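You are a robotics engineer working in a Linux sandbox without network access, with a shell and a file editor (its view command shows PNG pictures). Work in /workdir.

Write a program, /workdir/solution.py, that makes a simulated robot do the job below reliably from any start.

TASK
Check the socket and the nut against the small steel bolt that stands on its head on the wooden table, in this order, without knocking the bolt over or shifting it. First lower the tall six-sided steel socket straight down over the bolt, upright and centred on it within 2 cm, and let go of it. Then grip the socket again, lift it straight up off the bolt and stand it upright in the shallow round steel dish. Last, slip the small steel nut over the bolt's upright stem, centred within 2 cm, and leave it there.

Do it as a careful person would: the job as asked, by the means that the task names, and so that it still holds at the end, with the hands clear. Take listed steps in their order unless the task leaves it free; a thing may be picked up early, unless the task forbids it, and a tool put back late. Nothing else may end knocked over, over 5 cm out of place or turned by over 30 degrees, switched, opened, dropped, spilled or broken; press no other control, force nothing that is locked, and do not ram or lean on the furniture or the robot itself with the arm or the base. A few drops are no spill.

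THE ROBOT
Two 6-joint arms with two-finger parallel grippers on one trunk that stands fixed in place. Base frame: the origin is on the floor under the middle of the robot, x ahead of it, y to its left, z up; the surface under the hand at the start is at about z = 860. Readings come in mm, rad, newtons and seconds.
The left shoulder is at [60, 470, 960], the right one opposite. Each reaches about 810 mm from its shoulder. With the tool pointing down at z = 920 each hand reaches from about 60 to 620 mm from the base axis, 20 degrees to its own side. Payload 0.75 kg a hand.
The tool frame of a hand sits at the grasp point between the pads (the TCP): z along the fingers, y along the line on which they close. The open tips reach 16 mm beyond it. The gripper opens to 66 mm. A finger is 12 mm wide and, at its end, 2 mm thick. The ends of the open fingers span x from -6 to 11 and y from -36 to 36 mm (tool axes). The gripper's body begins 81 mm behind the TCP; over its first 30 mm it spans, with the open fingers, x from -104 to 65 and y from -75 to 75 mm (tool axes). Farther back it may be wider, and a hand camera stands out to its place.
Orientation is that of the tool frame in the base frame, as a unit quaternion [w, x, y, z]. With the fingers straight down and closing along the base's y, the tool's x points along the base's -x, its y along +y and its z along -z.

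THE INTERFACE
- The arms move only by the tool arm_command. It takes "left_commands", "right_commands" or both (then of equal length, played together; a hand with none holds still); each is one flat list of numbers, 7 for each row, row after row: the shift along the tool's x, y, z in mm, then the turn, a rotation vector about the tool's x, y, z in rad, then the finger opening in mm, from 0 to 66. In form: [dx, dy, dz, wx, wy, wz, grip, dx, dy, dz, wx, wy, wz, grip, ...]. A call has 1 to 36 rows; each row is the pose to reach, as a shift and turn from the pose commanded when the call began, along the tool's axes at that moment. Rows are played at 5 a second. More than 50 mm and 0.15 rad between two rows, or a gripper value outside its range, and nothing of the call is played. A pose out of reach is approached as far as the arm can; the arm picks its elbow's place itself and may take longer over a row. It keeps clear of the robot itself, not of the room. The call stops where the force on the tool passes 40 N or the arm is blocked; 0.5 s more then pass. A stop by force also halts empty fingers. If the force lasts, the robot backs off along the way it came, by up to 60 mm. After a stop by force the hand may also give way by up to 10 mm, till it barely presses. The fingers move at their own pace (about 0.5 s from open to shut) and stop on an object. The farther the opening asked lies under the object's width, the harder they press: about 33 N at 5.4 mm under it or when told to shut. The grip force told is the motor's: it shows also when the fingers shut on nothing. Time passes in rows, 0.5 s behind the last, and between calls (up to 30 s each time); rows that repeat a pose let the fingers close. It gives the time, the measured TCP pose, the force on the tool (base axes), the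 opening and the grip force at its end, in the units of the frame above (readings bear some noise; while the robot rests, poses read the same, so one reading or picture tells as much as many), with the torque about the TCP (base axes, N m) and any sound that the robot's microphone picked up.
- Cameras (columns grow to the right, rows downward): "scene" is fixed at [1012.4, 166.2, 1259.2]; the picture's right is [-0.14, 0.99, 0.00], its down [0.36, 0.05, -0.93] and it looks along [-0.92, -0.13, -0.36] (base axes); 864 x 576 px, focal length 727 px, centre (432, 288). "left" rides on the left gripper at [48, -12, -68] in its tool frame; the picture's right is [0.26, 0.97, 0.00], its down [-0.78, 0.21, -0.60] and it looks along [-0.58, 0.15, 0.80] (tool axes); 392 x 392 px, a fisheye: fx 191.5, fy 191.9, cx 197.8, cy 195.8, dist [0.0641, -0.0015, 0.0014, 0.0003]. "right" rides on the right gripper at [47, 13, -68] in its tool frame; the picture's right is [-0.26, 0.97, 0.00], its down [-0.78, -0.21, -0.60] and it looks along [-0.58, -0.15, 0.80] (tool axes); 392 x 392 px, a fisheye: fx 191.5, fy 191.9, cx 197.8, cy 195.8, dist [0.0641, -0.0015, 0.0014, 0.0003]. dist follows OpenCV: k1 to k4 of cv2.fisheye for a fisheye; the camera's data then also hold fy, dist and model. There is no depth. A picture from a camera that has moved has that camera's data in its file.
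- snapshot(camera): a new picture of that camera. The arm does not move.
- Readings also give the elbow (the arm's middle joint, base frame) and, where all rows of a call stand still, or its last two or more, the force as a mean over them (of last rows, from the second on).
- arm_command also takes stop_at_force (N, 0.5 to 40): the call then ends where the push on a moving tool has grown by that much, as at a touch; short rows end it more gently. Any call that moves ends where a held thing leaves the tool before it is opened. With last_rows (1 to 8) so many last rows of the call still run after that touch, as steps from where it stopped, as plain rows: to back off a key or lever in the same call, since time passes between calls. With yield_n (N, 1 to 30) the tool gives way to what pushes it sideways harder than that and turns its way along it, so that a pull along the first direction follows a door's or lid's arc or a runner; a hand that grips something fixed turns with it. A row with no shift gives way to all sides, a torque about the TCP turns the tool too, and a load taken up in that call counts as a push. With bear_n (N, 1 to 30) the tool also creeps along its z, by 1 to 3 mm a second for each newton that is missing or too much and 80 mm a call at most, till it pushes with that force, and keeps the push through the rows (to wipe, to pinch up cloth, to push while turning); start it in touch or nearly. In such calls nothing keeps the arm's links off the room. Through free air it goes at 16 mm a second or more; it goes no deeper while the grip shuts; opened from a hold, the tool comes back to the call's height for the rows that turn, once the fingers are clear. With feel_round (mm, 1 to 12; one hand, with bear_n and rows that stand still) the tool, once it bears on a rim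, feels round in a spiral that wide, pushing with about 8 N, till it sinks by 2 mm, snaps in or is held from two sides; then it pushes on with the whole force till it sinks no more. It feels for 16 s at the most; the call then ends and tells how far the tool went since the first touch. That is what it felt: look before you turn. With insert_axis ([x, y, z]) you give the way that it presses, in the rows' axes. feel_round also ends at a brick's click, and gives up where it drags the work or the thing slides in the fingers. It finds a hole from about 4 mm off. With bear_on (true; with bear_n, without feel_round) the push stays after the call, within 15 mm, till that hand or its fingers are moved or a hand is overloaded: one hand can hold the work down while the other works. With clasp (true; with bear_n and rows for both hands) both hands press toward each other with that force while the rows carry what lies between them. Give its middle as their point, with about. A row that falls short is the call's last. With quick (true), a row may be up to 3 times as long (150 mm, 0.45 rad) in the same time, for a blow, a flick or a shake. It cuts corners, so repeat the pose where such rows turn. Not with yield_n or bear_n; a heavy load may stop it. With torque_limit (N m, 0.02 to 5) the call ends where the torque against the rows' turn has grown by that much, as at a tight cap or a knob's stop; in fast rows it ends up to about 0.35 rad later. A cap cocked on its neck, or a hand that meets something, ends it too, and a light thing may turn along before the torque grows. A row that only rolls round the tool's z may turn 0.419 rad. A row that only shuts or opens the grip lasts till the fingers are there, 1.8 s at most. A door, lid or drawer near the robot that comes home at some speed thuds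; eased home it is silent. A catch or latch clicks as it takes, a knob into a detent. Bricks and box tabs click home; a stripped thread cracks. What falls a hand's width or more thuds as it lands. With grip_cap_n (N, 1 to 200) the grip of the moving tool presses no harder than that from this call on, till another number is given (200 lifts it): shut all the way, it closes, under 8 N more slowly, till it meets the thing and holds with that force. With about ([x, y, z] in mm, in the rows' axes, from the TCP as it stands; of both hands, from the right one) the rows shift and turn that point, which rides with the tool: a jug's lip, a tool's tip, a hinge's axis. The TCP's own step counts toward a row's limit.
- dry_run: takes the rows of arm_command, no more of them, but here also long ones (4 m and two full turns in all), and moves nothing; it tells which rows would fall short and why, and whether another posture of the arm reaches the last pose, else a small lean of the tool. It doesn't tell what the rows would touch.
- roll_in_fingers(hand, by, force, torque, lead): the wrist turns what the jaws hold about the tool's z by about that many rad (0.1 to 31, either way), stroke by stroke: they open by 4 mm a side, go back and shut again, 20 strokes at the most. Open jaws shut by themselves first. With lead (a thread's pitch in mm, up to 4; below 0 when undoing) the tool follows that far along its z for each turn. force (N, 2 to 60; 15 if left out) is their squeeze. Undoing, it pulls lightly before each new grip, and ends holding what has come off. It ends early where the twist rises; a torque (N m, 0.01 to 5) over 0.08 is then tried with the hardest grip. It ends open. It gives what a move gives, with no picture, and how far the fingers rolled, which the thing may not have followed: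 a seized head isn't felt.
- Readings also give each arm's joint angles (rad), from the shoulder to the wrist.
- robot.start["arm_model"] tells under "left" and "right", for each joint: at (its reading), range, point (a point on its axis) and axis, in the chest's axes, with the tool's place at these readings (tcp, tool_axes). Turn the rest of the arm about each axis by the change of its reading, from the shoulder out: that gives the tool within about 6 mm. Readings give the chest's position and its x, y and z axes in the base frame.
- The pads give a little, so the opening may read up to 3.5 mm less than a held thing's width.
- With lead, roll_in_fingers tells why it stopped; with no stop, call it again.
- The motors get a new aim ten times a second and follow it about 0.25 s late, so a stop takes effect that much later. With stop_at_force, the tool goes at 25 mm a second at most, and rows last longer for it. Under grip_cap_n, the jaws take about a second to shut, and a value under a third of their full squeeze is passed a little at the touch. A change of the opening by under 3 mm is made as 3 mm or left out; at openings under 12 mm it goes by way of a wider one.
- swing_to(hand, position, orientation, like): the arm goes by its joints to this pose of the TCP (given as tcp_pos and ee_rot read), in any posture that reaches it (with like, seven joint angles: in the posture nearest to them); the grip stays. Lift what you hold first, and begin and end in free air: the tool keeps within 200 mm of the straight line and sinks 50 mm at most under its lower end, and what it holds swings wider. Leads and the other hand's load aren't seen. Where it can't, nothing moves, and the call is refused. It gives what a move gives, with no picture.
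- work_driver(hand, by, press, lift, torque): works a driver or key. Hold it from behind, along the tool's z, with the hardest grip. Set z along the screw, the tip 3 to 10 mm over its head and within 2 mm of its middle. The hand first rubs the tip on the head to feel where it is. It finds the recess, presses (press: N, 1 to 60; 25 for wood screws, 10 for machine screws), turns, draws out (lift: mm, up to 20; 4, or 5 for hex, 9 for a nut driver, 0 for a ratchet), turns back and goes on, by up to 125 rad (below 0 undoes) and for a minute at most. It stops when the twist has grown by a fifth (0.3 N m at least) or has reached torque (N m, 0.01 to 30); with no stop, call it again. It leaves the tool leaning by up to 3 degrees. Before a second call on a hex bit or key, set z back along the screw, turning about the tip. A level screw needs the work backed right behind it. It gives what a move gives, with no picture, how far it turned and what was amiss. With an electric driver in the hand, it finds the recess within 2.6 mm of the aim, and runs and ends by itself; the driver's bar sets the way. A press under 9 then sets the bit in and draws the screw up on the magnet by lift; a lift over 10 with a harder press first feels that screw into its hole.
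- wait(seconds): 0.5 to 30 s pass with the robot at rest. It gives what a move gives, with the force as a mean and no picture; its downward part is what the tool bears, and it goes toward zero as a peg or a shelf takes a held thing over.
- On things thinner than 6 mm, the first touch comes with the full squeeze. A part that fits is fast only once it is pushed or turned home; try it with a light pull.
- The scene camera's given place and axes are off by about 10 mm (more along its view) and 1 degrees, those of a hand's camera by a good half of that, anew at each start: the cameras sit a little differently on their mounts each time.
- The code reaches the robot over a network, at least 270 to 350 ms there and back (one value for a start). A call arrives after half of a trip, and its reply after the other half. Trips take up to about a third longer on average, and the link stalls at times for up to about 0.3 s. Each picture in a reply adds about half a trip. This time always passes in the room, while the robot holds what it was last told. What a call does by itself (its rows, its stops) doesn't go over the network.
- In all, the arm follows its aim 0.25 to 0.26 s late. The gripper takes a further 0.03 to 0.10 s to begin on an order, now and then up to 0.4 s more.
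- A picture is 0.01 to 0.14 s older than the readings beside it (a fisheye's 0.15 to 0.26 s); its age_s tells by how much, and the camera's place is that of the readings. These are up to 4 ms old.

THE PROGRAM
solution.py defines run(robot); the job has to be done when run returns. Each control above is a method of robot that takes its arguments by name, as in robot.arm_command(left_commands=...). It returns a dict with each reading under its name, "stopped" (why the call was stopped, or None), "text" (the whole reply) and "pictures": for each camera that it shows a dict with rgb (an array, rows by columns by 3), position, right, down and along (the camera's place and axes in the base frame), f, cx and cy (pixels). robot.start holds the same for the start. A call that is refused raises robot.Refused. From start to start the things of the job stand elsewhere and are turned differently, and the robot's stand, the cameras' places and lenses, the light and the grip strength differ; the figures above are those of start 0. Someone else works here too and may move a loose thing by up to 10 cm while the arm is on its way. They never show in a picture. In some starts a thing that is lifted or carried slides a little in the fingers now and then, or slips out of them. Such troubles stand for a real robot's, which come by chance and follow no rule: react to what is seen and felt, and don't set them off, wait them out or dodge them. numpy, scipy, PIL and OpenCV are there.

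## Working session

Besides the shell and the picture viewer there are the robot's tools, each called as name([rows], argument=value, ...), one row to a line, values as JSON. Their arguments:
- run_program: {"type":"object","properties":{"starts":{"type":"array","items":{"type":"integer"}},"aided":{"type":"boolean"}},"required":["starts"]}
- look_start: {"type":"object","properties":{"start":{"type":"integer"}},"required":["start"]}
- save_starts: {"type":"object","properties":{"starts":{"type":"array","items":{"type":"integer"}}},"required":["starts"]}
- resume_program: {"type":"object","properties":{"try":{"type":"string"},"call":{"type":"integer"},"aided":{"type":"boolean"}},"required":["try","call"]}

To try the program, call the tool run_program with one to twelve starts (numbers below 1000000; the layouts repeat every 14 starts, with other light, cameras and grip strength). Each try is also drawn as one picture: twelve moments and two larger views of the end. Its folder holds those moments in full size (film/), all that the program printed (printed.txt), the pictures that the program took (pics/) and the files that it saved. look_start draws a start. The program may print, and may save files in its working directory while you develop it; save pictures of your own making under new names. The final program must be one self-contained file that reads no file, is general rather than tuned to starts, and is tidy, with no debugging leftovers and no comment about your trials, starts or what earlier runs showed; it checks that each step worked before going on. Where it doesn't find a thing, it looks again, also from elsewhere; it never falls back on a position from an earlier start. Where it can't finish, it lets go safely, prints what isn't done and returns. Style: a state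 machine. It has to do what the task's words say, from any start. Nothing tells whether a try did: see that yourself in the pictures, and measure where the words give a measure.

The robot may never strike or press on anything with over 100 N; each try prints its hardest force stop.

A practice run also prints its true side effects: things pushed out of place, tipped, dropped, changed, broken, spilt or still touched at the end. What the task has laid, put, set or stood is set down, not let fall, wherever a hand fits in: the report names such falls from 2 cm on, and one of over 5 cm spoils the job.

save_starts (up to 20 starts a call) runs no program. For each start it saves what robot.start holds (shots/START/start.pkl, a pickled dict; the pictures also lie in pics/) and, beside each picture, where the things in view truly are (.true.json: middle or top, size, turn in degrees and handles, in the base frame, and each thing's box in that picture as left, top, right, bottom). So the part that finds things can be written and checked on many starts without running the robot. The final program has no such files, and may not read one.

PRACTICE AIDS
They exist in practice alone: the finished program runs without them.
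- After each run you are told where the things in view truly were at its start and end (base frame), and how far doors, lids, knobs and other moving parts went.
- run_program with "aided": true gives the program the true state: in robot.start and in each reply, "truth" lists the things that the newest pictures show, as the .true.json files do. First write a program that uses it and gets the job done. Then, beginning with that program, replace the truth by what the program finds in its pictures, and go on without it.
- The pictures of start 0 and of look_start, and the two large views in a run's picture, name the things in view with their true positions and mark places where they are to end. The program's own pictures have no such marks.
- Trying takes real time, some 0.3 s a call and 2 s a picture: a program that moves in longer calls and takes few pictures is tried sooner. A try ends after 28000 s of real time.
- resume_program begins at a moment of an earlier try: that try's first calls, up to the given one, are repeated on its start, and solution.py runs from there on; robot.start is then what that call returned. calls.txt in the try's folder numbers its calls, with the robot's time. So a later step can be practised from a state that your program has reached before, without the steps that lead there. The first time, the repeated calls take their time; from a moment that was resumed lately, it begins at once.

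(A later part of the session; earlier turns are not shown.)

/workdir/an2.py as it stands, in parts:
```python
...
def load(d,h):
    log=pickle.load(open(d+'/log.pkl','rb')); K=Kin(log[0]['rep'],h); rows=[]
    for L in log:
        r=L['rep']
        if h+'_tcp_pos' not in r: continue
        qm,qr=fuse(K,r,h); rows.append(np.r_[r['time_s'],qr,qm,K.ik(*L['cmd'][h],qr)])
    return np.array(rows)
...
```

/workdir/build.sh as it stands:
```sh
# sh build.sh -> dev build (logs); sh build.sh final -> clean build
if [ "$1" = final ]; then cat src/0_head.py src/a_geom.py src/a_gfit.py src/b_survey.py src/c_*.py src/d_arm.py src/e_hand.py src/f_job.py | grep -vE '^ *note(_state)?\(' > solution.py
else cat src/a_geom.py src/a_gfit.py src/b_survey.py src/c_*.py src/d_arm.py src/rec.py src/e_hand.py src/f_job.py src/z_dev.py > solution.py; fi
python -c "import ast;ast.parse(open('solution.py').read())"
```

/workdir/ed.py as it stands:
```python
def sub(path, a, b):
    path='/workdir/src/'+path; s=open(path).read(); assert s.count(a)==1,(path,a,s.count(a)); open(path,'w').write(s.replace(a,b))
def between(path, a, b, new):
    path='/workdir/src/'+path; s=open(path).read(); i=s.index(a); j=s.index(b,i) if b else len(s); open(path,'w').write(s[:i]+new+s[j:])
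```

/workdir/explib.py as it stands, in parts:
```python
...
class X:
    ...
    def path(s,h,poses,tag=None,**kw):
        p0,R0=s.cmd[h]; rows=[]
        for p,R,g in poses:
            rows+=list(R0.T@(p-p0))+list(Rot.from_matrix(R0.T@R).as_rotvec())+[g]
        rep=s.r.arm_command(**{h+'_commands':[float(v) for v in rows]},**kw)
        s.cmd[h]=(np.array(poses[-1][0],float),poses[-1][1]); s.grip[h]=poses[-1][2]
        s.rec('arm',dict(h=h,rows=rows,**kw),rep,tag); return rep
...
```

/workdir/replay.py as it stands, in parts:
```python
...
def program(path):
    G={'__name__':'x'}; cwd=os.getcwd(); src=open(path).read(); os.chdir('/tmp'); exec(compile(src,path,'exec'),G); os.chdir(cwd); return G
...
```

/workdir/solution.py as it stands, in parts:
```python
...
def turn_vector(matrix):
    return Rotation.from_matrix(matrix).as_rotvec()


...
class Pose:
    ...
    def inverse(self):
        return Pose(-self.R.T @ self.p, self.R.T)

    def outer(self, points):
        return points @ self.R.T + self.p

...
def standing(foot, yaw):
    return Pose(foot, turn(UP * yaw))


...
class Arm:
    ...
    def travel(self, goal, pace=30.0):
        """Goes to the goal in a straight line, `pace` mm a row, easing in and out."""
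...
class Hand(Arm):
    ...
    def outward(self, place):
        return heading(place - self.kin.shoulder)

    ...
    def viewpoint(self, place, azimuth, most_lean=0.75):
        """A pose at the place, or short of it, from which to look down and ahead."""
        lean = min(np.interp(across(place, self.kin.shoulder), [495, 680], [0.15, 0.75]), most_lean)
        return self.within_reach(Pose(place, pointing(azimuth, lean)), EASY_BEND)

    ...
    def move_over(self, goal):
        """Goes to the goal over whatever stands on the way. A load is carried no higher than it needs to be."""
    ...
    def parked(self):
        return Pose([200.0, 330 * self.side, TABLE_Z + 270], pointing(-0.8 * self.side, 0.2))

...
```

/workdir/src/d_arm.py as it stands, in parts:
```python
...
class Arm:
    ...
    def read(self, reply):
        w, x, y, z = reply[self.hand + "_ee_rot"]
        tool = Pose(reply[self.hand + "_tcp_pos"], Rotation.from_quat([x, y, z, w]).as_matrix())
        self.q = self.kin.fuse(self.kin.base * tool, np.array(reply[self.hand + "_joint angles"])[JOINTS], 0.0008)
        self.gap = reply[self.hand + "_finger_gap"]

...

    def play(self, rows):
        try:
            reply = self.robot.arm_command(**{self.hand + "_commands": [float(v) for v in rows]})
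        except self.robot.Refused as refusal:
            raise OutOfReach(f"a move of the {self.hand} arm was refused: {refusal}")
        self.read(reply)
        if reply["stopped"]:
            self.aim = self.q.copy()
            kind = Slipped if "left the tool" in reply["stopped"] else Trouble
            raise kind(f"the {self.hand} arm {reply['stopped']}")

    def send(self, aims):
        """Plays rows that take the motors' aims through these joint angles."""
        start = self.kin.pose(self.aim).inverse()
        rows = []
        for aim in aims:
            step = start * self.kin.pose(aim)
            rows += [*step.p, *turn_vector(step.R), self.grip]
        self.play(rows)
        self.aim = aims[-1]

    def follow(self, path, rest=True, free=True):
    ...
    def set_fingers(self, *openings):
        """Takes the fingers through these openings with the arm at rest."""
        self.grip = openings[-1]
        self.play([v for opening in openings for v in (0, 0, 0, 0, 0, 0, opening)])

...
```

View /workdir/runs/035_start132/film.png

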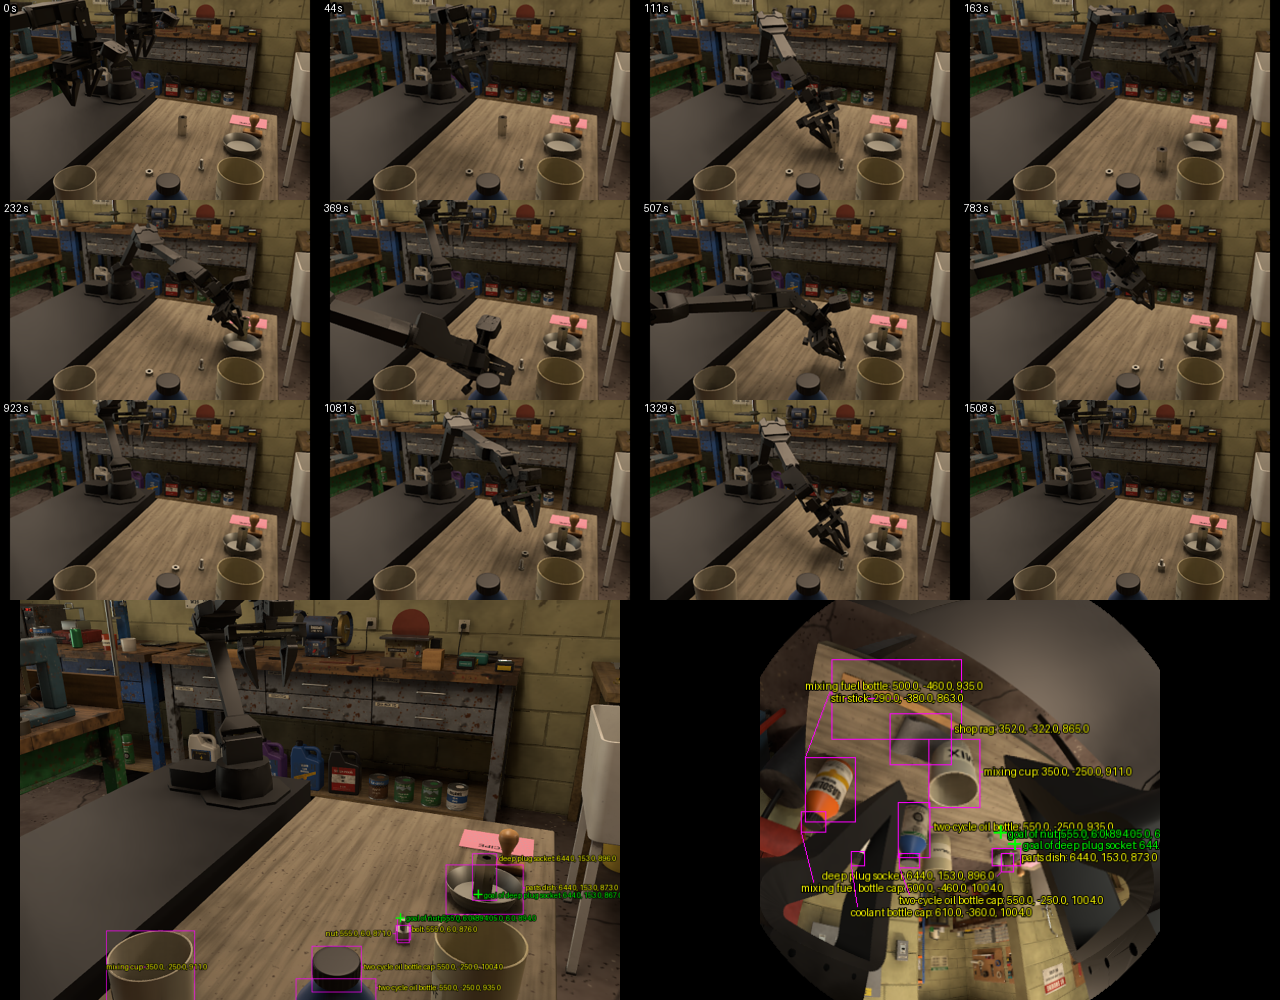

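```bash
cd /workdir && awk '$2>600 && $2<1130' runs/035_start132/calls.txt | awk '{printf "%s:%s:%s  ", $1,$2,substr($4,1,4)} NR%8==0{print ""}'; echo; cat src/a_geom.py; cat src/rec.py src/z_dev.py
```

```text
329:600.8:arm_  330:602.2:arm_  331:603.7:arm_  332:605.2:arm_  333:606.7:arm_  334:608.1:arm_  335:609.6:arm_  336:611.0:arm_  
337:612.5:arm_  338:613.9:arm_  339:615.4:arm_  340:616.9:arm_  341:618.4:arm_  342:619.8:arm_  343:621.3:arm_  344:622.8:arm_  
345:624.2:arm_  346:626.1:arm_  347:626.5:snap  348:630.6:arm_  349:633.0:arm_  350:634.5:arm_  351:636.0:arm_  352:637.4:arm_  
353:638.9:arm_  354:640.3:arm_  355:641.8:arm_  356:644.7:arm_  357:646.1:arm_  358:648.4:arm_  359:649.7:arm_  360:651.1:arm_  
361:653.2:arm_  362:656.0:arm_  363:661.9:arm_  364:667.8:arm_  365:669.6:arm_  366:671.2:arm_  367:677.4:arm_  368:683.5:arm_  
369:685.6:arm_  370:687.2:arm_  371:689.2:arm_  372:695.3:arm_  373:701.5:arm_  374:703.3:arm_  375:705.0:arm_  376:711.1:arm_  
377:717.2:arm_  378:719.1:arm_  379:720.7:arm_  380:727.2:arm_  381:733.1:arm_  382:735.0:arm_  383:736.7:arm_  384:742.9:arm_  
385:749.1:arm_  386:751.0:arm_  387:752.6:arm_  388:759.0:arm_  389:765.0:arm_  390:766.9:arm_  391:768.6:arm_  392:774.8:arm_  
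393:781.0:arm_  394:782.9:arm_  395:784.5:arm_  396:786.5:arm_  397:792.6:arm_  398:798.5:arm_  399:800.4:arm_  400:802.1:arm_  
401:808.3:arm_  402:814.4:arm_  403:816.3:arm_  404:818.0:arm_  405:824.4:arm_  406:830.3:arm_  407:832.1:arm_  408:833.8:arm_  
409:840.0:arm_  410:846.1:arm_  411:848.0:arm_  412:849.6:arm_  413:856.0:arm_  414:861.9:arm_  415:863.9:arm_  416:865.4:arm_  
417:871.7:arm_  418:877.9:arm_  419:879.7:arm_  420:881.3:arm_  421:883.3:arm_  422:889.5:arm_  423:895.5:arm_  424:897.3:arm_  
425:898.9:arm_  426:905.2:arm_  427:911.4:arm_  428:913.3:arm_  429:915.0:arm_  430:917.2:arm_  431:923.3:arm_  432:929.2:arm_  
433:931.1:arm_  434:933.6:arm_  435:933.9:snap  436:937.1:arm_  437:937.4:snap  438:940.9:arm_  439:941.2:snap  440:944.4:arm_  
441:944.8:snap  442:948.7:arm_  443:949.1:snap  444:953.0:arm_  445:953.4:snap  446:956.0:arm_  447:957.5:arm_  448:957.8:snap  
449:961.3:arm_  450:961.6:snap  451:964.2:arm_  452:966.2:arm_  453:966.5:snap  454:970.1:arm_  455:970.4:snap  456:974.2:arm_  
457:974.5:snap  458:978.6:arm_  459:978.9:snap  460:982.1:arm_  461:982.4:snap  462:983.9:snap  463:988.5:arm_  464:991.0:arm_  
465:992.5:arm_  466:993.9:arm_  467:995.4:arm_  468:996.9:arm_  469:999.7:arm_  470:1001.2:arm_  471:1003.5:arm_  472:1004.7:arm_  
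473:1006.1:arm_  474:1008.2:arm_  475:1010.3:arm_  476:1010.6:snap  477:1013.9:arm_  478:1014.2:snap  479:1018.2:arm_  480:1018.6:snap  
481:1021.8:arm_  482:1022.2:snap  483:1025.9:arm_  484:1026.3:snap  485:1030.2:arm_  486:1030.6:snap  487:1033.5:arm_  488:1035.0:arm_  
489:1036.5:arm_  490:1036.8:snap  491:1040.4:arm_  492:1040.7:snap  493:1043.4:arm_  494:1045.3:arm_  495:1045.7:snap  496:1049.3:arm_  
497:1049.6:snap  498:1053.8:arm_  499:1054.2:snap  500:1055.7:snap  501:1060.0:arm_  502:1062.4:arm_  503:1063.9:arm_  504:1065.4:arm_  
505:1066.9:arm_  506:1068.4:arm_  507:1069.8:arm_  508:1072.7:arm_  509:1074.2:arm_  510:1076.4:arm_  511:1077.7:arm_  512:1079.1:arm_  
513:1081.2:arm_  514:1083.2:arm_  515:1083.5:snap  516:1087.0:arm_  517:1087.3:snap  518:1091.6:arm_  519:1091.9:snap  520:1095.2:arm_  
521:1095.6:snap  522:1099.4:arm_  523:1099.7:snap  524:1103.8:arm_  525:1104.1:snap  526:1106.9:arm_  527:1108.4:arm_  528:1109.9:arm_  
529:1110.3:snap  530:1114.0:arm_  531:1114.5:snap  532:1117.2:arm_  533:1118.9:arm_  534:1119.2:snap  535:1123.5:arm_  536:1123.8:snap  
537:1125.6:snap  538:1129.6:arm_  
from itertools import product

import cv2
import numpy as np
from scipy.ndimage import maximum_filter1d
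from scipy.spatial.transform import Rotation

TABLE_Z = 860.0
UP = np.array([0.0, 0.0, 1.0])
JOINTS = [0, 1, 3, 4, 5, 6]          # the six real ones among the seven joint readings


# ---------------------------------------------------------------- geometry

def first(items):
    return items[0]


def turn(vector):
    return Rotation.from_rotvec(vector).as_matrix()


def turn_vector(matrix):
    return Rotation.from_matrix(matrix).as_rotvec()


def unit(v):
    return v / np.linalg.norm(v, axis=-1, keepdims=True)


def wrap(angle, period=2 * np.pi):
    return (angle + period / 2) % period - period / 2


class Pose:
    """A frame: its origin p and the matrix R whose columns are its axes."""

    def __init__(self, p, R):
        self.p, self.R = np.array(p, float), np.array(R, float)

    @staticmethod
    def from_axes(p, axes):
        return Pose(p, Rotation.from_matrix(np.array(axes, float).T).as_matrix())

    def __mul__(self, other):
        return Pose(self.p + self.R @ other.p, self.R @ other.R)

    def __sub__(self, other):
        """Shift and turn, along the outer axes, that take `other` to this pose."""
        return np.r_[self.p - other.p, turn_vector(self.R @ other.R.T)]

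    def __add__(self, step):
        step = np.asarray(step, float)
        return Pose(self.p + step[:3], turn(step[3:]) @ self.R if len(step) > 3 else self.R)

    def inverse(self):
        return Pose(-self.R.T @ self.p, self.R.T)

    def outer(self, points):
        return points @ self.R.T + self.p

    def inner(self, points):
        return (points - self.p) @ self.R


def pointing(azimuth, lean):
    """The tool's axes with the fingers down, leaning by `lean` toward the azimuth, and closing across it."""
    return turn(UP * azimuth) @ turn([0.0, np.pi - lean, 0.0])


def standing(foot, yaw):
    return Pose(foot, turn(UP * yaw))


def heading(vector):
    return np.arctan2(vector[1], vector[0])


def across(a, b):
    """The level distance between two places."""
    return np.linalg.norm((a - b)[..., :2], axis=-1)


class Kinematics:
    """The chain of one arm, as the robot describes it, standing at `base`."""

    def __init__(self, start, hand):
        model = start["arm_model"][hand]
        chest = Pose.from_axes(np.round(start["chest position"]), start["chest axes"])
        self.at = np.array(model["at"])[JOINTS]
        self.limits = np.array(model["range"])[JOINTS]
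        self.points = chest.outer(np.array(model["point"])[JOINTS])
        self.axes = unit(np.array(model["axis"])[JOINTS] @ chest.R.T)
        self.tool = chest * Pose.from_axes(model["tcp"], model["tool_axes"])
        self.base, self.shoulder = standing(np.zeros(3), 0.0), self.points[1]
        self.wrist = self.tool.inner(self.points[4])
        self.length = np.linalg.norm(self.points[2] - self.points[[1, 4]], axis=1).sum()

    def chain(self, q):
        """The tool's pose and the joints' axes and points at the angles q."""
        link, axes, points = self.base, [], []
        for axis, point, R in zip(self.axes, self.points, turn(self.axes * (q - self.at)[:, None])):
            axes.append(link.R @ axis)
            points.append(link.outer(point))
            link = link * Pose(point - R @ point, R)
        return link * self.tool, np.array(axes), np.array(points)

    def pose(self, q):
        return self.chain(q)[0]

    def jacobian(self, q, point=np.zeros(3)):
        """How a point of the tool shifts and turns with each joint."""
        tool, axes, points = self.chain(q)
        return np.vstack([np.cross(axes, tool.outer(point) - points).T, axes.T])

    def solve(self, goal, q, forward=None):
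        """Joint angles near q that bring the tool to the goal; None where it is out of reach."""
        forward, q = forward or self.pose, np.array(q, float)
        if np.linalg.norm(goal.outer(self.wrist) - self.base.outer(self.shoulder)) > self.length:
            return None
        for _ in range(60):
            miss = goal - forward(q)
            if np.abs(miss[:3]).max() < 0.01 and np.abs(miss[3:]).max() < 2e-5:
                return q
            step = np.linalg.lstsq(self.jacobian(q), miss, rcond=None)[0]
            q = np.clip(q + step * min(1.0, 0.3 / np.abs(step).max()), *self.limits.T)
        return None

    def fuse(self, tool, q, turn_noise):
        """The joint angles that agree best with their coarse readings q and the read tool pose."""
        weight = np.r_[[10.0] * 3, [1 / turn_noise] * 3]
        A = np.vstack([self.jacobian(q) * weight[:, None], np.eye(6) / 0.0008])
        return q + np.linalg.lstsq(A, np.r_[(tool - self.pose(q)) * weight, np.zeros(6)], rcond=None)[0]


class Lens:
    """The fisheye of a hand camera."""

    def __init__(self, picture):
        self.f = np.array([picture["f"], picture["fy"]])
        self.centre = np.array([picture["cx"], picture["cy"]]) - 0.5
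        self.k = np.array(picture["dist"])
        rows, columns = np.shape(picture["rgb"])[:2]
        self.pixels = np.dstack(np.meshgrid(np.arange(columns), np.arange(rows))).astype(float)
        self.all_rays = self.rays(self.pixels).astype(np.float32)

    def stretch(self, angle):
        a = angle * angle
        return 1 + a * (self.k[0] + a * (self.k[1] + a * (self.k[2] + a * self.k[3])))

    def project(self, points):
        r = np.hypot(points[..., 0], points[..., 1]) + 1e-9
        angle = np.arctan2(r, points[..., 2])
        return points[..., :2] * (angle * self.stretch(angle) / r)[..., None] * self.f + self.centre

    def rays(self, pixels):
        m = (pixels - self.centre) / self.f
        r = np.linalg.norm(m, axis=-1, keepdims=True) + 1e-9
        angle = r
        for _ in range(10):
            angle = r / self.stretch(angle)
        return np.concatenate([m * np.sin(angle) / r, np.cos(angle)], -1)


def blur(image, sigma):
    return cv2.GaussianBlur(image, (0, 0), sigma)


def sample(image, pixels, how=cv2.INTER_LINEAR):
    """The image at these places (an array of rows by columns by 2)."""
    return cv2.remap(image, pixels.astype(np.float32), None, how)


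def picture_pose(picture):
    return Pose.from_axes(picture["position"], [picture["right"], picture["down"], picture["along"]])


class Recorder:
    def __init__(s, robot):
        s.r, s.start, s.Refused, s.tag = robot, robot.start, robot.Refused, None
        s.log = [dict(name='start', args={}, rep=robot.start, tag=None)]
        s.known = {}; s.see(robot.start)
    def see(s, rep):
        for t in rep.get('truth', []): s.known[t['name']] = t
    def __getattr__(s, name):
        def call(**kw):
            rep = getattr(s.r, name)(**kw); s.log.append(dict(name=name, args=kw, rep=rep, tag=s.tag)); s.see(rep); return rep
        return call
    def save(s):
        import pickle
        pickle.dump(s.log, open('log.pkl', 'wb'))
np.set_printoptions(precision=2, suppress=True, linewidth=200)
def note(*a):
    def f(v):
        try: return np.round(np.array(v)*([1,1,1,1000,1000,1000] if np.shape(v)==(6,) else 1),2) if isinstance(v,(np.ndarray,float,tuple)) else v
        except Exception: return v
    print(*map(f,a),file=NOTES,flush=True)
NOTES=open('notes.txt','w')
NAMES={SOCKET:'deep plug socket',NUT:'nut',BOLT:'bolt',DISH:'parts dish'}
def note_state(job,state):
    r=job.hands[0].robot; r.tag=state.__name__
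    note('==',state.__name__,len(r.log),job.hand and job.hand.hand,[(k[:4],[int(c) for c in t['centre']],t['tilt']) for k,t in r.known.items() if k in NAMES.values()])


def run(robot):
    robot = Recorder(robot)
    try: Job(robot).run()
    finally: robot.save()
```

```bash
cd /workdir && cat replay.py; ls runs | tail -40; ls runs/031_start22; grep -l "refused" runs/*/printed.txt runs/*/notes.txt 2>/dev/null; du -sh runs cache shots
```

```text
"""replay(run_dir, hook): runs the run's own copy of the program (or solution.py) against the logged replies"""
import pickle,os,sys,numpy as np,cv2
from plot import grid
class End(BaseException): pass
class Replay:
    class Refused(Exception): pass
    def __init__(s,d): s.log=pickle.load(open(d+'/log.pkl','rb')); s.start=s.log[0]['rep']; s.k=0
    def __getattr__(s,name):
        def call(**kw):
            s.k+=1
            if s.k>=len(s.log) or s.log[s.k]['name']!=name: raise End
            return s.log[s.k]['rep']
        return call
def program(path):
    G={'__name__':'x'}; cwd=os.getcwd(); src=open(path).read(); os.chdir('/tmp'); exec(compile(src,path,'exec'),G); os.chdir(cwd); return G
def replay(d,G):
    r=Replay(d); job=G['Job'](G['Recorder'](r)); G['R']=r
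    try: job.run()
    except End: pass
    return job
def draw(parts,size=220):
    out=[]; H=size/2
    for im,e,_,ok in parts:
        c=e.mean((0,1)); r=max(20,abs(e-c).max()*1.4); k=H/r; A=np.array([[k,0,H-k*c[0]],[0,k,H-k*c[1]]])
        o=cv2.warpAffine(im[...,::-1].copy(),A,(size,size),flags=cv2.INTER_CUBIC); o=np.clip(255*(np.maximum(o,0)/np.percentile(o,99))**0.7,0,255).astype(np.uint8)
        for p,g in zip(e,ok):
            if g: cv2.line(o,*[tuple(np.round((A@np.r_[q,1])*16).astype(int)) for q in p],(0,255,0),1,cv2.LINE_AA,4)
        out.append(o)
    return out
np.set_printoptions(precision=2,suppress=True,linewidth=170)
030_start21
030_start22
030_start24
030_start25
030_start26
031_start19
031_start20
031_start22
031_start25
031_start27
031_start29
031_start30
031_start40
032_start112
032_start113
032_start114
032_start115
032_start116
032_start117
032_start118
033_start117
033_start118
033_start35
033_start37
033_start38
033_start39
034_start119
034_start120
034_start121
034_start122
034_start123
034_start124
034_start125
035_start126
035_start127
035_start128
035_start129
035_start130
035_start131
035_start132
calls.txt
film.png
notes.txt
printed.txt
solution.py
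runs/005_start0/printed.txt
runs/015_start2/printed.txt
runs/018_start7/printed.txt
runs/035_start132/printed.txt
1.5G	runs
86M	cache
70M	shots
```

save_starts(starts=[132])

```text
shots/132: start.pkl, pics/000_scene.true.json, pics/000_right.true.json, pics/000_left.true.json
```

```bash
cd /workdir && cat src/b_survey.py
```

```text
# ---------------------------------------------------------------- where the hand truly is

# The outline of a fingertip as the hand camera sees it, in the tool's axes, y counted from the pad.
FINGER = np.array([[18.4, 17.0, -25.0], [9.9, -0.1, 16.0], [0.2, -0.6, 15.0], [-13.6, 3.1, -25.0]])
LIKENESS = 0.15          # of the grain in two views that lie rightly on each other


class View:
    """A picture of a hand camera, with the camera's pose over the table."""

    def __init__(self, picture, lens, q, gap, pose):
        self.lens, self.q, self.gap, self.pose = lens, q, gap, pose
        rgb = np.asarray(picture["rgb"], np.float32)
        self.image, self.grey = blur(rgb, 0.6), np.log(rgb.mean(2) + 8)
        self.free = np.pad(lens.all_rays[4:-4, 4:-4, 2] > 0.5, 4).astype(np.uint8)      # where the room is in sight
        self.wood, self.located = self.free, False

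    def project(self, points):
        return self.lens.project(self.pose.inner(points))

    def cast(self, rays, z=TABLE_Z):
        """Where rays of the camera meet the level z."""
        rays = rays @ self.pose.R.T
        return self.pose.p + rays * ((z - self.pose.p[2]) / np.minimum(rays[..., 2:], -1e-3))

    def footprint(self):
        """A frame on the table, in the middle of what is in sight."""
        return standing(self.cast(unit(np.array([0.0, -0.3, 1.0]))), heading(self.pose.R[:, 0]))

    def height(self):
        return self.pose.p[2] - TABLE_Z

    def shows(self, pixels):
        """Which of these places lie inside the picture and clear of the fingers."""
        return sample(self.free, pixels.reshape(1, -1, 2), cv2.INTER_NEAREST).reshape(pixels.shape[:-1]) > 0

    def cover(self, mask, points, margin):
        """Clears in the mask what the hull of these points hides."""
        if (self.pose.inner(points)[:, 2] > 0).all():
            outline = cv2.convexHull(self.project(points).round().astype(np.int32))
            cv2.fillConvexPoly(mask, outline, 0)
            cv2.polylines(mask, [outline], True, 0, 2 * margin + 1)

    def hide_fingers(self, mount):
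        front, tip, heel, back = FINGER + [0, self.gap / 2, 0]
        corners = [[45, front[1] + 70, -40], front + [10, 8, -10], front, tip, heel, back, back + [-50, -2, -45]]
        line = pieces(corners, 6, 0.0).reshape(-1, 3)
        for side in (1, -1):
            outline = self.lens.project(mount.inner(line * [1, side, 1]))
            beyond = self.lens.centre + [[side * 400, 400], [side * 400, 0]]
            outline = np.vstack([outline, beyond]).round().astype(np.int32)
            cv2.fillPoly(self.free, [outline], 0)
            cv2.polylines(self.free, [outline], True, 0, 5)

    def find_wood(self):
        """Marks the pixels that show the bare table: those of its prevailing colour."""
        colour = blur(np.log(self.image + 8), 0.8)
        traits = [colour.mean(2), colour[..., 0] - colour[..., 2],
                  colour[..., 1] - (colour[..., 0] + colour[..., 2]) / 2]
        slope = self.lens.all_rays @ self.pose.R[2]
        usable = (self.free > 0) & (slope < -0.3)
        warm = usable & (traits[1] > 0.15) & (traits[0] > np.log(45))
        if warm.sum() < 500:
            self.wood = np.zeros_like(self.free)
            return
        light, warmth, green = [t - np.median(t[warm]) for t in traits]
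        wood = usable & (abs(warmth) < 0.18) & (abs(green) < 0.06) & (light > -0.6) & (light < 0.5)
        wood = cv2.morphologyEx(wood.astype(np.uint8), cv2.MORPH_CLOSE, np.ones((5, 5), np.uint8))
        self.wood = cv2.erode(wood, np.ones((7, 7), np.uint8))


def grain(image, mask, sigma):
    """The fine pattern of an image inside a mask, without its shading and with even contrast."""
    def mean(values, s):
        return blur(values * mask, s) / (blur(mask, s) + 1e-3)
    mask = mask.astype(np.float32)
    image = image - (image * mask).sum() / (mask.sum() + 1e-6)
    pattern = mean(image, sigma) - mean(image, 3 * sigma)
    return pattern / np.sqrt(mean(pattern * pattern, 6 * sigma) + 1e-5) * mask


def match_grain(view, other, poses, reach):
    """The strength of the best match between the grain of two views, and the pose of the first that gives it:
    one of these poses, shifted by up to `reach`."""
    cell = max(view.height(), other.height()) / 150
    steps, n = (np.arange(256) - 128) * cell, min(int(reach / cell), 40)
    plane = (view.footprint().p + other.footprint().p) / 2 + np.dstack(np.meshgrid(steps, steps) + (np.zeros((256, 256)),))

    def spectra(v, pose):
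        where = v.lens.project(pose.inner(plane))
        mask = sample(v.wood, where, cv2.INTER_NEAREST).astype(np.float32)
        pattern = grain(sample(v.grey, where), mask, 1.2)
        whitened = np.gradient(pattern, axis=0)
        return np.fft.rfft2([pattern, whitened / (whitened.std() + 1e-6) * pattern.std(), mask])
    fixed, matches = spectra(other, other.pose), []
    for pose in poses:
        plain, fine, area = np.roll(np.fft.irfft2(fixed * spectra(view, pose).conj()), n, (1, 2))[:, :2 * n + 1, :2 * n + 1]
        score = (plain + fine) / 2 / (area + 1000)
        row, column = np.unravel_index(score.argmax(), score.shape)
        matches.append((score.max(), pose + [(column - n) * cell, (row - n) * cell, 0]))
    return max(matches, key=first)


class Tie:
    """Spots of the table's grain that two views share."""

    PATCH = 20

    def __init__(self, a, b, sigma):
        self.a, self.b = a, b = (a, b) if a.height() > b.height() else (b, a)
        where = b.project(a.cast(a.lens.all_rays))
        mask = a.wood & sample(b.wood, where, cv2.INTER_NEAREST)
        one = grain(a.grey, mask, sigma)
        two = grain(sample(b.grey, where, cv2.INTER_CUBIC), mask, sigma)
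        mask = cv2.erode(mask, np.ones((5, 5), np.uint8)).astype(np.float32)
        n = self.PATCH
        rows, columns = mask.shape[0] // n, mask.shape[1] // n

        def total(values):
            return (values * mask)[:rows * n, :columns * n].reshape(rows, n, columns, n).sum((1, 3)).ravel()
        g, h = np.gradient(one)[::-1], np.gradient(two)[::-1]
        area = total(1.0)
        likeness = total(one * two) / np.sqrt(total(one ** 2) * total(two ** 2) + 1e-6)
        H = np.array([[total(g[i] * h[j] + g[j] * h[i]) / 2 for j in (0, 1)] for i in (0, 1)]).transpose(2, 0, 1)
        pull = np.array([total((g[i] + h[i]) / 2 * (one - two)) for i in (0, 1)]).T
        noise = total((one - two) ** 2) / (area + 1) + 0.02
        middle = np.array([total(a.lens.pixels[..., i]) for i in (0, 1)]).T / (area[:, None] + 1e-6)
        self.overlap = int((area > n * n / 2).sum())
        keep = (area > n * n / 2) & (likeness > 0.4)
        strength, directions = np.linalg.eigh(H[keep])
        strength = np.maximum(strength, 1e-3)
        shift = np.clip(np.einsum("nij,ni->nj", directions, pull[keep]) / strength, -3 * sigma, 3 * sigma)
        spread = np.sqrt(noise[keep, None] * 10 * sigma ** 2 / strength + 0.05 ** 2)
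        middle = middle[keep]
        self.ray_a = a.lens.rays(middle)
        self.ray_b = unit(b.pose.inner(a.cast(a.lens.rays(middle + np.einsum("nij,nj->ni", directions, shift)))))
        per_ray = np.stack([a.lens.project(self.ray_a + 1e-4 * e) - a.lens.project(self.ray_a - 1e-4 * e)
                            for e in np.eye(3)], -1) / 2e-4
        self.weight = (directions / spread[:, None, :]).transpose(0, 2, 1) @ per_ray

    def equations(self):
        """The spots' misfits, weighted against outliers, and their change with both poses."""
        spots = self.b.cast(self.ray_b)
        from_a, from_b = spots - self.a.pose.p, spots - self.b.pose.p
        G = self.weight @ self.a.pose.R.T / np.linalg.norm(from_a, axis=1)[:, None, None]
        misfit = np.einsum("nij,nj->ni", G, from_a)
        G = G - misfit[:, :, None] * (from_a / (from_a ** 2).sum(1, keepdims=True))[:, None]
        onto = G.copy()
        onto[:, :, 2] -= np.einsum("nij,nj->ni", G, from_b) / from_b[:, 2:]
        J = np.concatenate([-G, np.cross(G, from_a[:, None]), onto, -np.cross(onto, from_b[:, None])], -1)
        size = (misfit ** 2).sum(1)
        trust = 1 / np.sqrt(1 + size / max(4.0, 2 * np.median(size)))
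        return (misfit * trust[:, None]).ravel(), (J * trust[:, None, None]).reshape(-1, 12)


class Survey:
    """Locates one hand's camera over the table from the wood's grain, picture by picture,
    and learns from that how the arm's true pose differs from its readings."""

    # joint offsets (6), give of the joints under their load (3), shift and turn of the camera's mount (6)
    SPREAD = np.r_[[0.025] * 6, [0.006] * 3, [5.0] * 3, [0.008] * 3]
    SCATTER = np.r_[[0.4] * 3, [0.0015] * 3]

    def __init__(self, kinematics, picture):
        self.kin, self.lens = kinematics, Lens(picture)
        self.given_mount = kinematics.tool.inverse() * picture_pose(picture)
        self.errors, self.expected = np.zeros(len(self.SPREAD)), np.zeros(len(self.SPREAD))
        self.spread = self.SPREAD.copy()
        self.views, self.ties = [], []
        self.anchor = None          # the view whose place on the table is kept, so that the frame does not drift
        self.seen_mount = None          # the camera's pose in the tool's axes, as the fingertips show it

    def mount(self):
        return self.given_mount + self.errors[9:]

    def loads(self, q):
        """How far the hand stands out from each bending joint: a measure of that joint's load."""
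        tool, axes, points = self.kin.chain(q)
        loads = np.zeros((6, 3))
        for column, (joint, lever) in enumerate(((1, 500.0), (2, 400.0), (4, 100.0))):
            loads[joint, column] = np.cross(tool.outer(-80 * UP) - points[joint], -UP) @ axes[joint] / lever
        return loads

    def true_angles(self, q):
        return q + self.errors[:6] + self.loads(q) @ self.errors[6:9]

    def modelled(self, q):
        return self.kin.pose(self.true_angles(q)) * self.mount()

    def camera(self, q):
        """The camera's pose at the joint readings q: the model, put right by the latest view."""
        if not self.views:
            return self.modelled(q)
        latest = self.views[-1]
        return self.modelled(q) + (latest.pose - self.modelled(latest.q))

    def tool(self, q):
        return self.camera(q) * (self.seen_mount or self.mount()).inverse()

    def find_fingers(self, view):
        """Works out how the camera sits on the hand from the outline of the open fingers."""
        corners = FINGER + [0, view.gap / 2, 0]
        wire = np.concatenate([pieces(corners[:2], 6, 0.05), pieces(corners[1:3], 2, 0.2),
                               pieces(corners[2:], 5, 0.05)])
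        wire = np.concatenate([wire[:, ::-1], wire * [1, -1, 1]])
        shifts = lattice(*[np.arange(-18.0, 19.0, 2.0)] * 3)
        ends = self.lens.project(self.given_mount.inner(wire - shifts[:, None, None]))
        score = np.clip(edge_score(blur(np.log(view.image + 8), 1.9), ends, True), -0.05, 0.08).mean(1)

        def outline(x):
            return [(view.image, self.lens.project((self.given_mount + x).inner(wire)), True, np.ones(len(wire), bool))]
        x, met = fit_outline(outline, np.r_[shifts[score.argmax()], 0, 0, 0], [6.0] * 3 + [0.006] * 3, (5, 4, 3, 2, 2))
        if met > 0.85:
            self.seen_mount = self.given_mount + x
            self.expected[9:], self.spread[9:] = x, [0.7] * 3 + [0.003] * 3

    def adjust(self, ties, rounds):
        """Least squares over all camera poses and the arm's errors."""
        n = 6 * len(self.views)
        slots = {id(view): np.arange(6) + 6 * i for i, view in enumerate(self.views)}
        own = np.arange(len(self.errors)) + n
        for _ in range(rounds):
            H, g = np.zeros((own[-1] + 1,) * 2), np.zeros(own[-1] + 1)

            def add(misfit, J, slot):
                H[np.ix_(slot, slot)] += J.T @ J
                g[slot] += J.T @ misfit
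            add((self.errors - self.expected) / self.spread, np.diag(1 / self.spread), own)
            for view in self.views:
                q = self.true_angles(view.q)
                tool, J = self.kin.pose(q), self.kin.jacobian(q, self.mount().p)
                J = np.hstack([np.eye(6), -J, -J @ self.loads(view.q), -np.kron(np.eye(2), tool.R)])
                add((view.pose - tool * self.mount()) / self.SCATTER, J / self.SCATTER[:, None],
                    np.r_[slots[id(view)], own])
            for tie in ties:
                add(*tie.equations(), np.r_[slots[id(tie.a)], slots[id(tie.b)]])
            step = -np.linalg.solve(H, g)
            self.errors += step[n:]
            for view in self.views:
                view.pose = view.pose + step[slots[id(view)]]

    def shift(self, by):
        """Moves the arm and all its views over the table."""
        self.kin.base = by * self.kin.base
        for view in self.views:
            view.pose = by * view.pose

    def join(self, other):
        """Takes over the frame of the other arm's survey, from two views that show the same grain."""
        pairs = sorted(product(self.views, other.views), key=lambda pair: across(*[v.footprint().p for v in pair]))
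        for own, theirs in pairs[:3]:
            self.anchor, other.anchor, pivot = own, theirs, own.footprint()
            tries = [pivot * standing(np.zeros(3), yaw) * pivot.inverse() * own.pose
                     for yaw in np.arange(-0.14, 0.14, 0.007)]
            strength, pose = match_grain(own, theirs, tries, 70.0)
            note("join", strength, (pose * own.pose.inverse() * pivot) - pivot)
            if strength > 1.5 * LIKENESS:
                return self.shift(pose * own.pose.inverse())

    def partners(self, view):
        """Up to four earlier views near this one, from different places."""
        def distance(other):
            return np.linalg.norm(other.pose.p - view.pose.p) / min(other.height(), view.height())
        chosen = []
        for other in sorted(self.views, key=distance):
            if all(np.linalg.norm(other.pose.p - c.pose.p) > 0.25 * c.height() for c in chosen):
                chosen.append(other)
        return chosen[:4]

    def add(self, picture, q, gap, bodies=()):
        """Takes in a picture made at rest and locates it; `bodies` are the hulls of things known to be there."""
        view = View(picture, self.lens, q, gap, self.camera(q))
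        if self.seen_mount is None and gap > 45:
            self.find_fingers(view)
        if self.seen_mount is not None:
            view.hide_fingers(self.seen_mount)
        view.find_wood()
        for body in bodies:
            view.cover(view.wood, body, 4)
        partners = self.partners(view)
        self.views.append(view)
        if not partners:
            return view
        before, fixed = (self.errors.copy(), [v.pose for v in self.views]), self.anchor and self.anchor.footprint()
        tries = [view.pose + UP * view.height() * lift for lift in (0, -0.02, 0.02, -0.04, 0.04)]
        strength, pose = match_grain(view, partners[0], tries, 20.0)
        if strength > LIKENESS:
            view.pose = pose
        for sigma, count in ((2.0, 1), (1.5, 2), (1.1, 4), (1.1, 4)):
            ties = [Tie(view, other, sigma) for other in partners[:count]]
            overlap = sum(tie.overlap for tie in ties)
            ties = [tie for tie in ties if len(tie.ray_a) >= 8]
            self.adjust(self.ties + ties, 2)
        view.located = sum(len(tie.ray_a) for tie in ties) >= max(12, 0.4 * overlap)
        if view.located:
            self.ties += ties
        else:
            self.errors = before[0]
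            for v, pose in zip(self.views, before[1]):
                v.pose = pose
        if fixed:
            self.shift(fixed * self.anchor.footprint().inverse())
        return view


class Ground:
    """How high the clutter on the table may stand: space is empty where the table was seen through it.
    A view shows the table where its grain is that of another view."""

    CORNER, FINE, CELL = np.array([100.0, -500.0]), 1.25, 10.0
    SIZE = (700, 1000)

    def __init__(self):
        xs, ys = [start + np.arange(0.0, size, self.FINE) for start, size in zip(self.CORNER, self.SIZE)]
        self.table = lattice(xs, ys, [TABLE_Z]).reshape(len(xs), len(ys), 3)
        levels = TABLE_Z + np.arange(0.0, 200.0, self.CELL)
        self.points = lattice(xs[::8], ys[::8], levels).reshape(-1, len(levels), 3)
        self.empty = np.zeros(self.points.shape[:2], bool)
        self.patterns = {}          # for each camera: where it was, the grain that it saw and the grain's power

    def add(self, view):
        earlier, where = self.patterns.setdefault(view.lens, []), view.project(self.table)
        wood = sample(view.wood, where, cv2.INTER_NEAREST)
        pattern, bare = grain(sample(view.grey, where), wood, 1.0), np.zeros_like(wood)
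        power = blur(pattern ** 2, 5) + 0.15
        for eye, other, other_power in earlier:
            if np.linalg.norm(eye - view.pose.p) > 35:
                alike = (blur(pattern * other, 5) > 0.5 * np.sqrt(power * other_power)).astype(np.uint8)
                alike = cv2.morphologyEx(alike, cv2.MORPH_OPEN, np.ones((13, 13), np.uint8))
                self.carve(eye, alike)
                bare |= alike
        self.carve(view.pose.p, bare)
        earlier.append((view.pose.p, pattern, power))
        del earlier[6:-3]

    def carve(self, eye, bare):
        rays = self.points - eye
        spots = eye[:2] + rays[..., :2] * (TABLE_Z - eye[2]) / np.minimum(rays[..., 2:], -1e-3)
        self.empty |= sample(bare, (spots - self.CORNER)[..., ::-1] / self.FINE, cv2.INTER_NEAREST) > 0

    def clear(self, shape, pose):
        """Notes that nothing but this thing of the job stands there."""
        self.empty[across(self.points[:, 0], pose.p) < shape.radius + 25] = True

    def heights(self, places):
        """The height of each cell, a cell wider than seen, with these things of the job at their places.
        Whatever is solid stands on the table, though it may widen toward its top."""
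        cells, square = self.points[:, 0], np.ones((3, 3), np.uint8)
        solid = np.ones((np.array(self.SIZE) / self.CELL).astype(int), np.uint8)
        heights = np.zeros(len(cells))
        for level, empty in enumerate(self.empty.T):
            overhang = level in (2, 5)
            solid = (cv2.dilate(solid, square) if overhang else solid) * ~empty.reshape(solid.shape)
            heights[solid.ravel() > 0] = (level + 1) * self.CELL
        if self.empty[:, 0].any():
            edge = np.percentile(cells[self.empty[:, 0], 0], 1)
            heights[cells[:, 0] < edge + self.CELL] = 0.0
        for shape, pose in places.items():
            near = across(cells, pose.p) < shape.radius + self.CELL
            heights[near] = np.maximum(heights[near], pose.p[2] - TABLE_Z + shape.height)
        return cv2.dilate(heights.reshape(solid.shape), square)

    def open_spots(self, heights, near):
        """Places on the table with room around them, the nearest first."""
        table = self.empty[:, 0].reshape(heights.shape) & (heights == 0)
        room = cv2.distanceTransform(table.astype(np.uint8), cv2.DIST_L2, 5)[::2, ::2].ravel() * self.CELL
        spots = self.points[:, 0].reshape(*heights.shape, 3)[::2, ::2].reshape(-1, 3)
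        return spots[np.argsort(across(spots, near) + 10 * np.maximum(40 - room, 0))]

    def under(self, heights, points):
        """The level of whatever stands under each point."""
        cell = np.round((points[..., :2] - self.CORNER) / self.CELL).astype(int)
        cell = np.clip(cell, 0, np.array(heights.shape) - 1)
        return TABLE_Z + heights[cell[..., 0], cell[..., 1]]
```

```bash
cd /workdir && cat > t_rows.py <<'EOF'
"""t_rows.py program: kinematic-only replay of the moves from parked to the first viewpoint; lists rows that are too long"""
import sys,pickle,numpy as np
from replay import program
from scipy.spatial.transform import Rotation as Rot
G=program(sys.argv[1]); globals().update({k:v for k,v in G.items() if k[0]!='_' and k!='np'})
start=pickle.load(open('shots/132/start.pkl','rb'))
class Rob:
    class Refused(Exception): pass
Rob.start=start
class H(Hand):
    worst=None
    def play(s,rows):
        r=np.vstack([np.zeros(7),np.array(rows).reshape(-1,7)])
        d=np.linalg.norm(np.diff(r[:,:3],axis=0),axis=1); R=Rot.from_rotvec(r[:,3:6]); a=np.maximum((R[1:]*R[:-1].inv()).magnitude(),np.linalg.norm(np.diff(r[:,3:6],axis=0),axis=1))
        s.calls.append((len(r)-1,d.max(),int(d.argmax())+1,a.max(),int(a.argmax())+1))
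    def follow(s,path,rest=True,free=True):
        fr=s.friction.copy(); super().follow(path,rest,free); s.friction=fr; s.q=path[-1].copy()
    def safe_level(s,heights,pose): return s.level
class Gr:
    def heights(s,p): return None
bad=tot=0; most=[0,0,0]
for hand in ('left','right'):
  for scale in (1.0,1.3,1.6,2.0):
    for level in (1000,1020,1040,1060):
      for name,place,h in (('bolt',[555,6,860.],116),('nut',[500,-30,860.],105),('dish',[644,153,860.],113),('near',[300,80,860.],116)):
        h_=H(Rob,hand,{},Gr()); h_.calls=[]; h_.level=level; h_.friction[:,1]*=scale
        h_.travel(h_.parked())
        az=h_.outward(np.array(place))
        try:
            pose=h_.viewpoint(standing(np.array(place),az).outer(np.array([-10.0,25.0,h])),az)
            h_.move_over(pose); h_.move_over(h_.parked())
        except Trouble as t: continue
        tot+=1; over=[c for c in h_.calls if c[1]>50 or c[3]>0.15 or c[0]>36]
        most=np.maximum(most,np.max([[c[0],c[1],c[3]] for c in h_.calls],0))
        if over: bad+=1; print(hand,'play x',scale,'level',level,name,[(c[0],round(c[1],1),'row',c[2],round(c[3],3),'row',c[4]) for c in over])
print(bad,'of',tot,'refused; most rows, mm, rad:',most)
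EOF
python t_rows.py solution.py
```

```text
left play x 1.0 level 1040 nut [(7, np.float64(50.5), 'row', 3, np.float64(0.038), 'row', 3)]
left play x 1.0 level 1060 dish [(8, np.float64(50.2), 'row', 3, np.float64(0.038), 'row', 3)]
left play x 1.3 level 1020 nut [(6, np.float64(50.6), 'row', 2, np.float64(0.037), 'row', 2)]
left play x 1.3 level 1040 nut [(7, np.float64(57.9), 'row', 3, np.float64(0.049), 'row', 3)]
left play x 1.3 level 1040 dish [(7, np.float64(50.8), 'row', 3, np.float64(0.043), 'row', 3)]
left play x 1.3 level 1060 nut [(8, np.float64(50.8), 'row', 2, np.float64(0.042), 'row', 2)]
left play x 1.3 level 1060 dish [(8, np.float64(57.5), 'row', 3, np.float64(0.049), 'row', 3)]
left play x 1.6 level 1020 nut [(6, np.float64(54.2), 'row', 2, np.float64(0.043), 'row', 2)]
left play x 1.6 level 1040 nut [(7, np.float64(65.3), 'row', 3, np.float64(0.061), 'row', 3)]
left play x 1.6 level 1040 dish [(7, np.float64(54.5), 'row', 3, np.float64(0.049), 'row', 3)]
left play x 1.6 level 1060 bolt [(8, np.float64(50.2), 'row', 3, np.float64(0.039), 'row', 3)]
left play x 1.6 level 1060 nut [(8, np.float64(54.5), 'row', 2, np.float64(0.048), 'row', 2)]
left play x 1.6 level 1060 dish [(8, np.float64(62.5), 'row', 3, np.float64(0.057), 'row', 3)]
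left play x 2.0 level 1020 nut [(6, np.float64(59.2), 'row', 2, np.float64(0.05), 'row', 2)]
left play x 2.0 level 1040 bolt [(7, np.float64(50.5), 'row', 3, np.float64(0.048), 'row', 7)]
left play x 2.0 level 1040 nut [(7, np.float64(75.1), 'row', 3, np.float64(0.076), 'row', 3)]
left play x 2.0 level 1040 dish [(7, np.float64(59.3), 'row', 3, np.float64(0.057), 'row', 3)]
left play x 2.0 level 1060 bolt [(8, np.float64(55.2), 'row', 3, np.float64(0.048), 'row', 8)]
left play x 2.0 level 1060 nut [(8, np.float64(59.4), 'row', 2, np.float64(0.055), 'row', 2)]
left play x 2.0 level 1060 dish [(8, np.float64(67.3), 'row', 3, np.float64(0.065), 'row', 3)]
right play x 1.0 level 1060 nut [(8, np.float64(51.4), 'row', 3, np.float64(0.038), 'row', 3)]
right play x 1.0 level 1060 dish [(8, np.float64(50.8), 'row', 3, np.float64(0.038), 'row', 3)]
right play x 1.3 level 1040 nut [(7, np.float64(56.0), 'row', 3, np.float64(0.049), 'row', 3)]
right play x 1.3 level 1040 dish [(7, np.float64(53.0), 'row', 2, np.float64(0.045), 'row', 2)]
right play x 1.3 level 1040 near [(7, np.float64(51.1), 'row', 3, np.float64(0.049), 'row', 3)]
right play x 1.3 level 1060 bolt [(8, np.float64(54.5), 'row', 3, np.float64(0.045), 'row', 3)]
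right play x 1.3 level 1060 nut [(8, np.float64(58.3), 'row', 3, np.float64(0.049), 'row', 3)]
right play x 1.3 level 1060 dish [(8, np.float64(58.3), 'row', 3, np.float64(0.049), 'row', 3)]
right play x 1.6 level 1020 nut [(6, np.float64(52.1), 'row', 2, np.float64(0.042), 'row', 2)]
right play x 1.6 level 1040 nut [(7, np.float64(62.9), 'row', 3, np.float64(0.061), 'row', 3)]
right play x 1.6 level 1040 dish [(7, np.float64(54.3), 'row', 2, np.float64(0.047), 'row', 2)]
right play x 1.6 level 1040 near [(7, np.float64(57.8), 'row', 3, np.float64(0.061), 'row', 3)]
right play x 1.6 level 1060 bolt [(8, np.float64(58.3), 'row', 3, np.float64(0.051), 'row', 3)]
right play x 1.6 level 1060 nut [(8, np.float64(65.3), 'row', 3, np.float64(0.061), 'row', 3)]
right play x 1.6 level 1060 dish [(8, np.float64(65.6), 'row', 3, np.float64(0.061), 'row', 3)]
right play x 1.6 level 1060 near [(8, np.float64(56.6), 'row', 4, np.float64(0.061), 'row', 4)]
right play x 2.0 level 1020 nut [(6, np.float64(56.7), 'row', 2, np.float64(0.05), 'row', 2)]
right play x 2.0 level 1040 nut [(7, np.float64(70.4), 'row', 3, np.float64(0.073), 'row', 3)]
right play x 2.0 level 1040 dish [(7, np.float64(54.2), 'row', 2, np.float64(0.048), 'row', 7)]
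right play x 2.0 level 1040 near [(7, np.float64(65.2), 'row', 3, np.float64(0.073), 'row', 3)]
right play x 2.0 level 1060 bolt [(8, np.float64(63.2), 'row', 3, np.float64(0.058), 'row', 3)]
right play x 2.0 level 1060 nut [(8, np.float64(74.5), 'row', 3, np.float64(0.076), 'row', 3)]
right play x 2.0 level 1060 dish [(8, np.float64(70.6), 'row', 3, np.float64(0.068), 'row', 3)]
right play x 2.0 level 1060 near [(8, np.float64(63.9), 'row', 4, np.float64(0.073), 'row', 4)]
44 of 128 refused; most rows, mm, rad: [27.   75.1   0.09]
```

```bash
cd /workdir && cp -r src src_v2 && cat > /tmp/e1.py <<'EOF'
import sys; sys.path.insert(0,'/workdir')
from ed import *
f='src/d_arm.py'
sub(f,'''    def play(self, rows):
        try:''','''    def play(self, rows, aim):
        """Plays rows that end with the motors' aims at `aim`."""
        try:''')
sub(f,'''        self.read(reply)
        if reply["stopped"]:
            self.aim = self.q.copy()
''','''        self.read(reply)
        self.aim = self.q.copy() if reply["stopped"] else aim
        if reply["stopped"]:
''')
sub(f,'''        """Plays rows that take the motors' aims through these joint angles."""
        start = self.kin.pose(self.aim).inverse()
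        rows = []
        for aim in aims:
            step = start * self.kin.pose(aim)
            rows += [*step.p, *turn_vector(step.R), self.grip]
        self.play(rows)
        self.aim = aims[-1]
''','''        """Takes the motors' aims through these joint angles, in rows and calls no longer than the robot allows."""
        fine = []
        for last, aim in zip([self.aim] + aims, aims):
            way = self.kin.pose(aim) - self.kin.pose(last)
            count = int(max(np.linalg.norm(way[:3]) / 45, np.linalg.norm(way[3:]) / 0.13)) + 1
            fine += list(np.linspace(last, aim, count + 1)[1:])
        for row in range(0, len(fine), 36):
            part, start = fine[row:row + 36], self.kin.pose(self.aim).inverse()
            steps = [start * self.kin.pose(aim) for aim in part]
            self.play([v for step in steps for v in (*step.p, *turn_vector(step.R), self.grip)], part[-1])
''')
sub(f,'''for v in (0, 0, 0, 0, 0, 0, opening)])''','''for v in (0, 0, 0, 0, 0, 0, opening)], self.aim)''')
f='src/e_hand.py'
sub(f,'''    def play(self, rows):
        super().play(rows)
''','''    def play(self, rows, aim):
        super().play(rows, aim)
''')
EOF
python /tmp/e1.py && grep -n "\.play(" src/*.py && sh build.sh final && python t_lint.py && sed -i 's/def play(s,rows):/def play(s,rows,aim):\n        s.aim=aim/' t_rows.py && python t_rows.py solution.py; diff final_v2.py solution.py
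```

```text
Traceback (most recent call last):
  File "/tmp/e1.py", line 4, in <module>
    sub(f,'''    def play(self, rows):
    ~~~^^^^^^^^^^^^^^^^^^^^^^^^^^^^^^^
  File "/workdir/ed.py", line 2, in sub
    path='/workdir/src/'+path; s=open(path).read(); assert s.count(a)==1,(path,a,s.count(a)); open(path,'w').write(s.replace(a,b))
                                 ~~~~^^^^^^
FileNotFoundError: [Errno 2] No such file or directory: '/workdir/src/src/d_arm.py'
```

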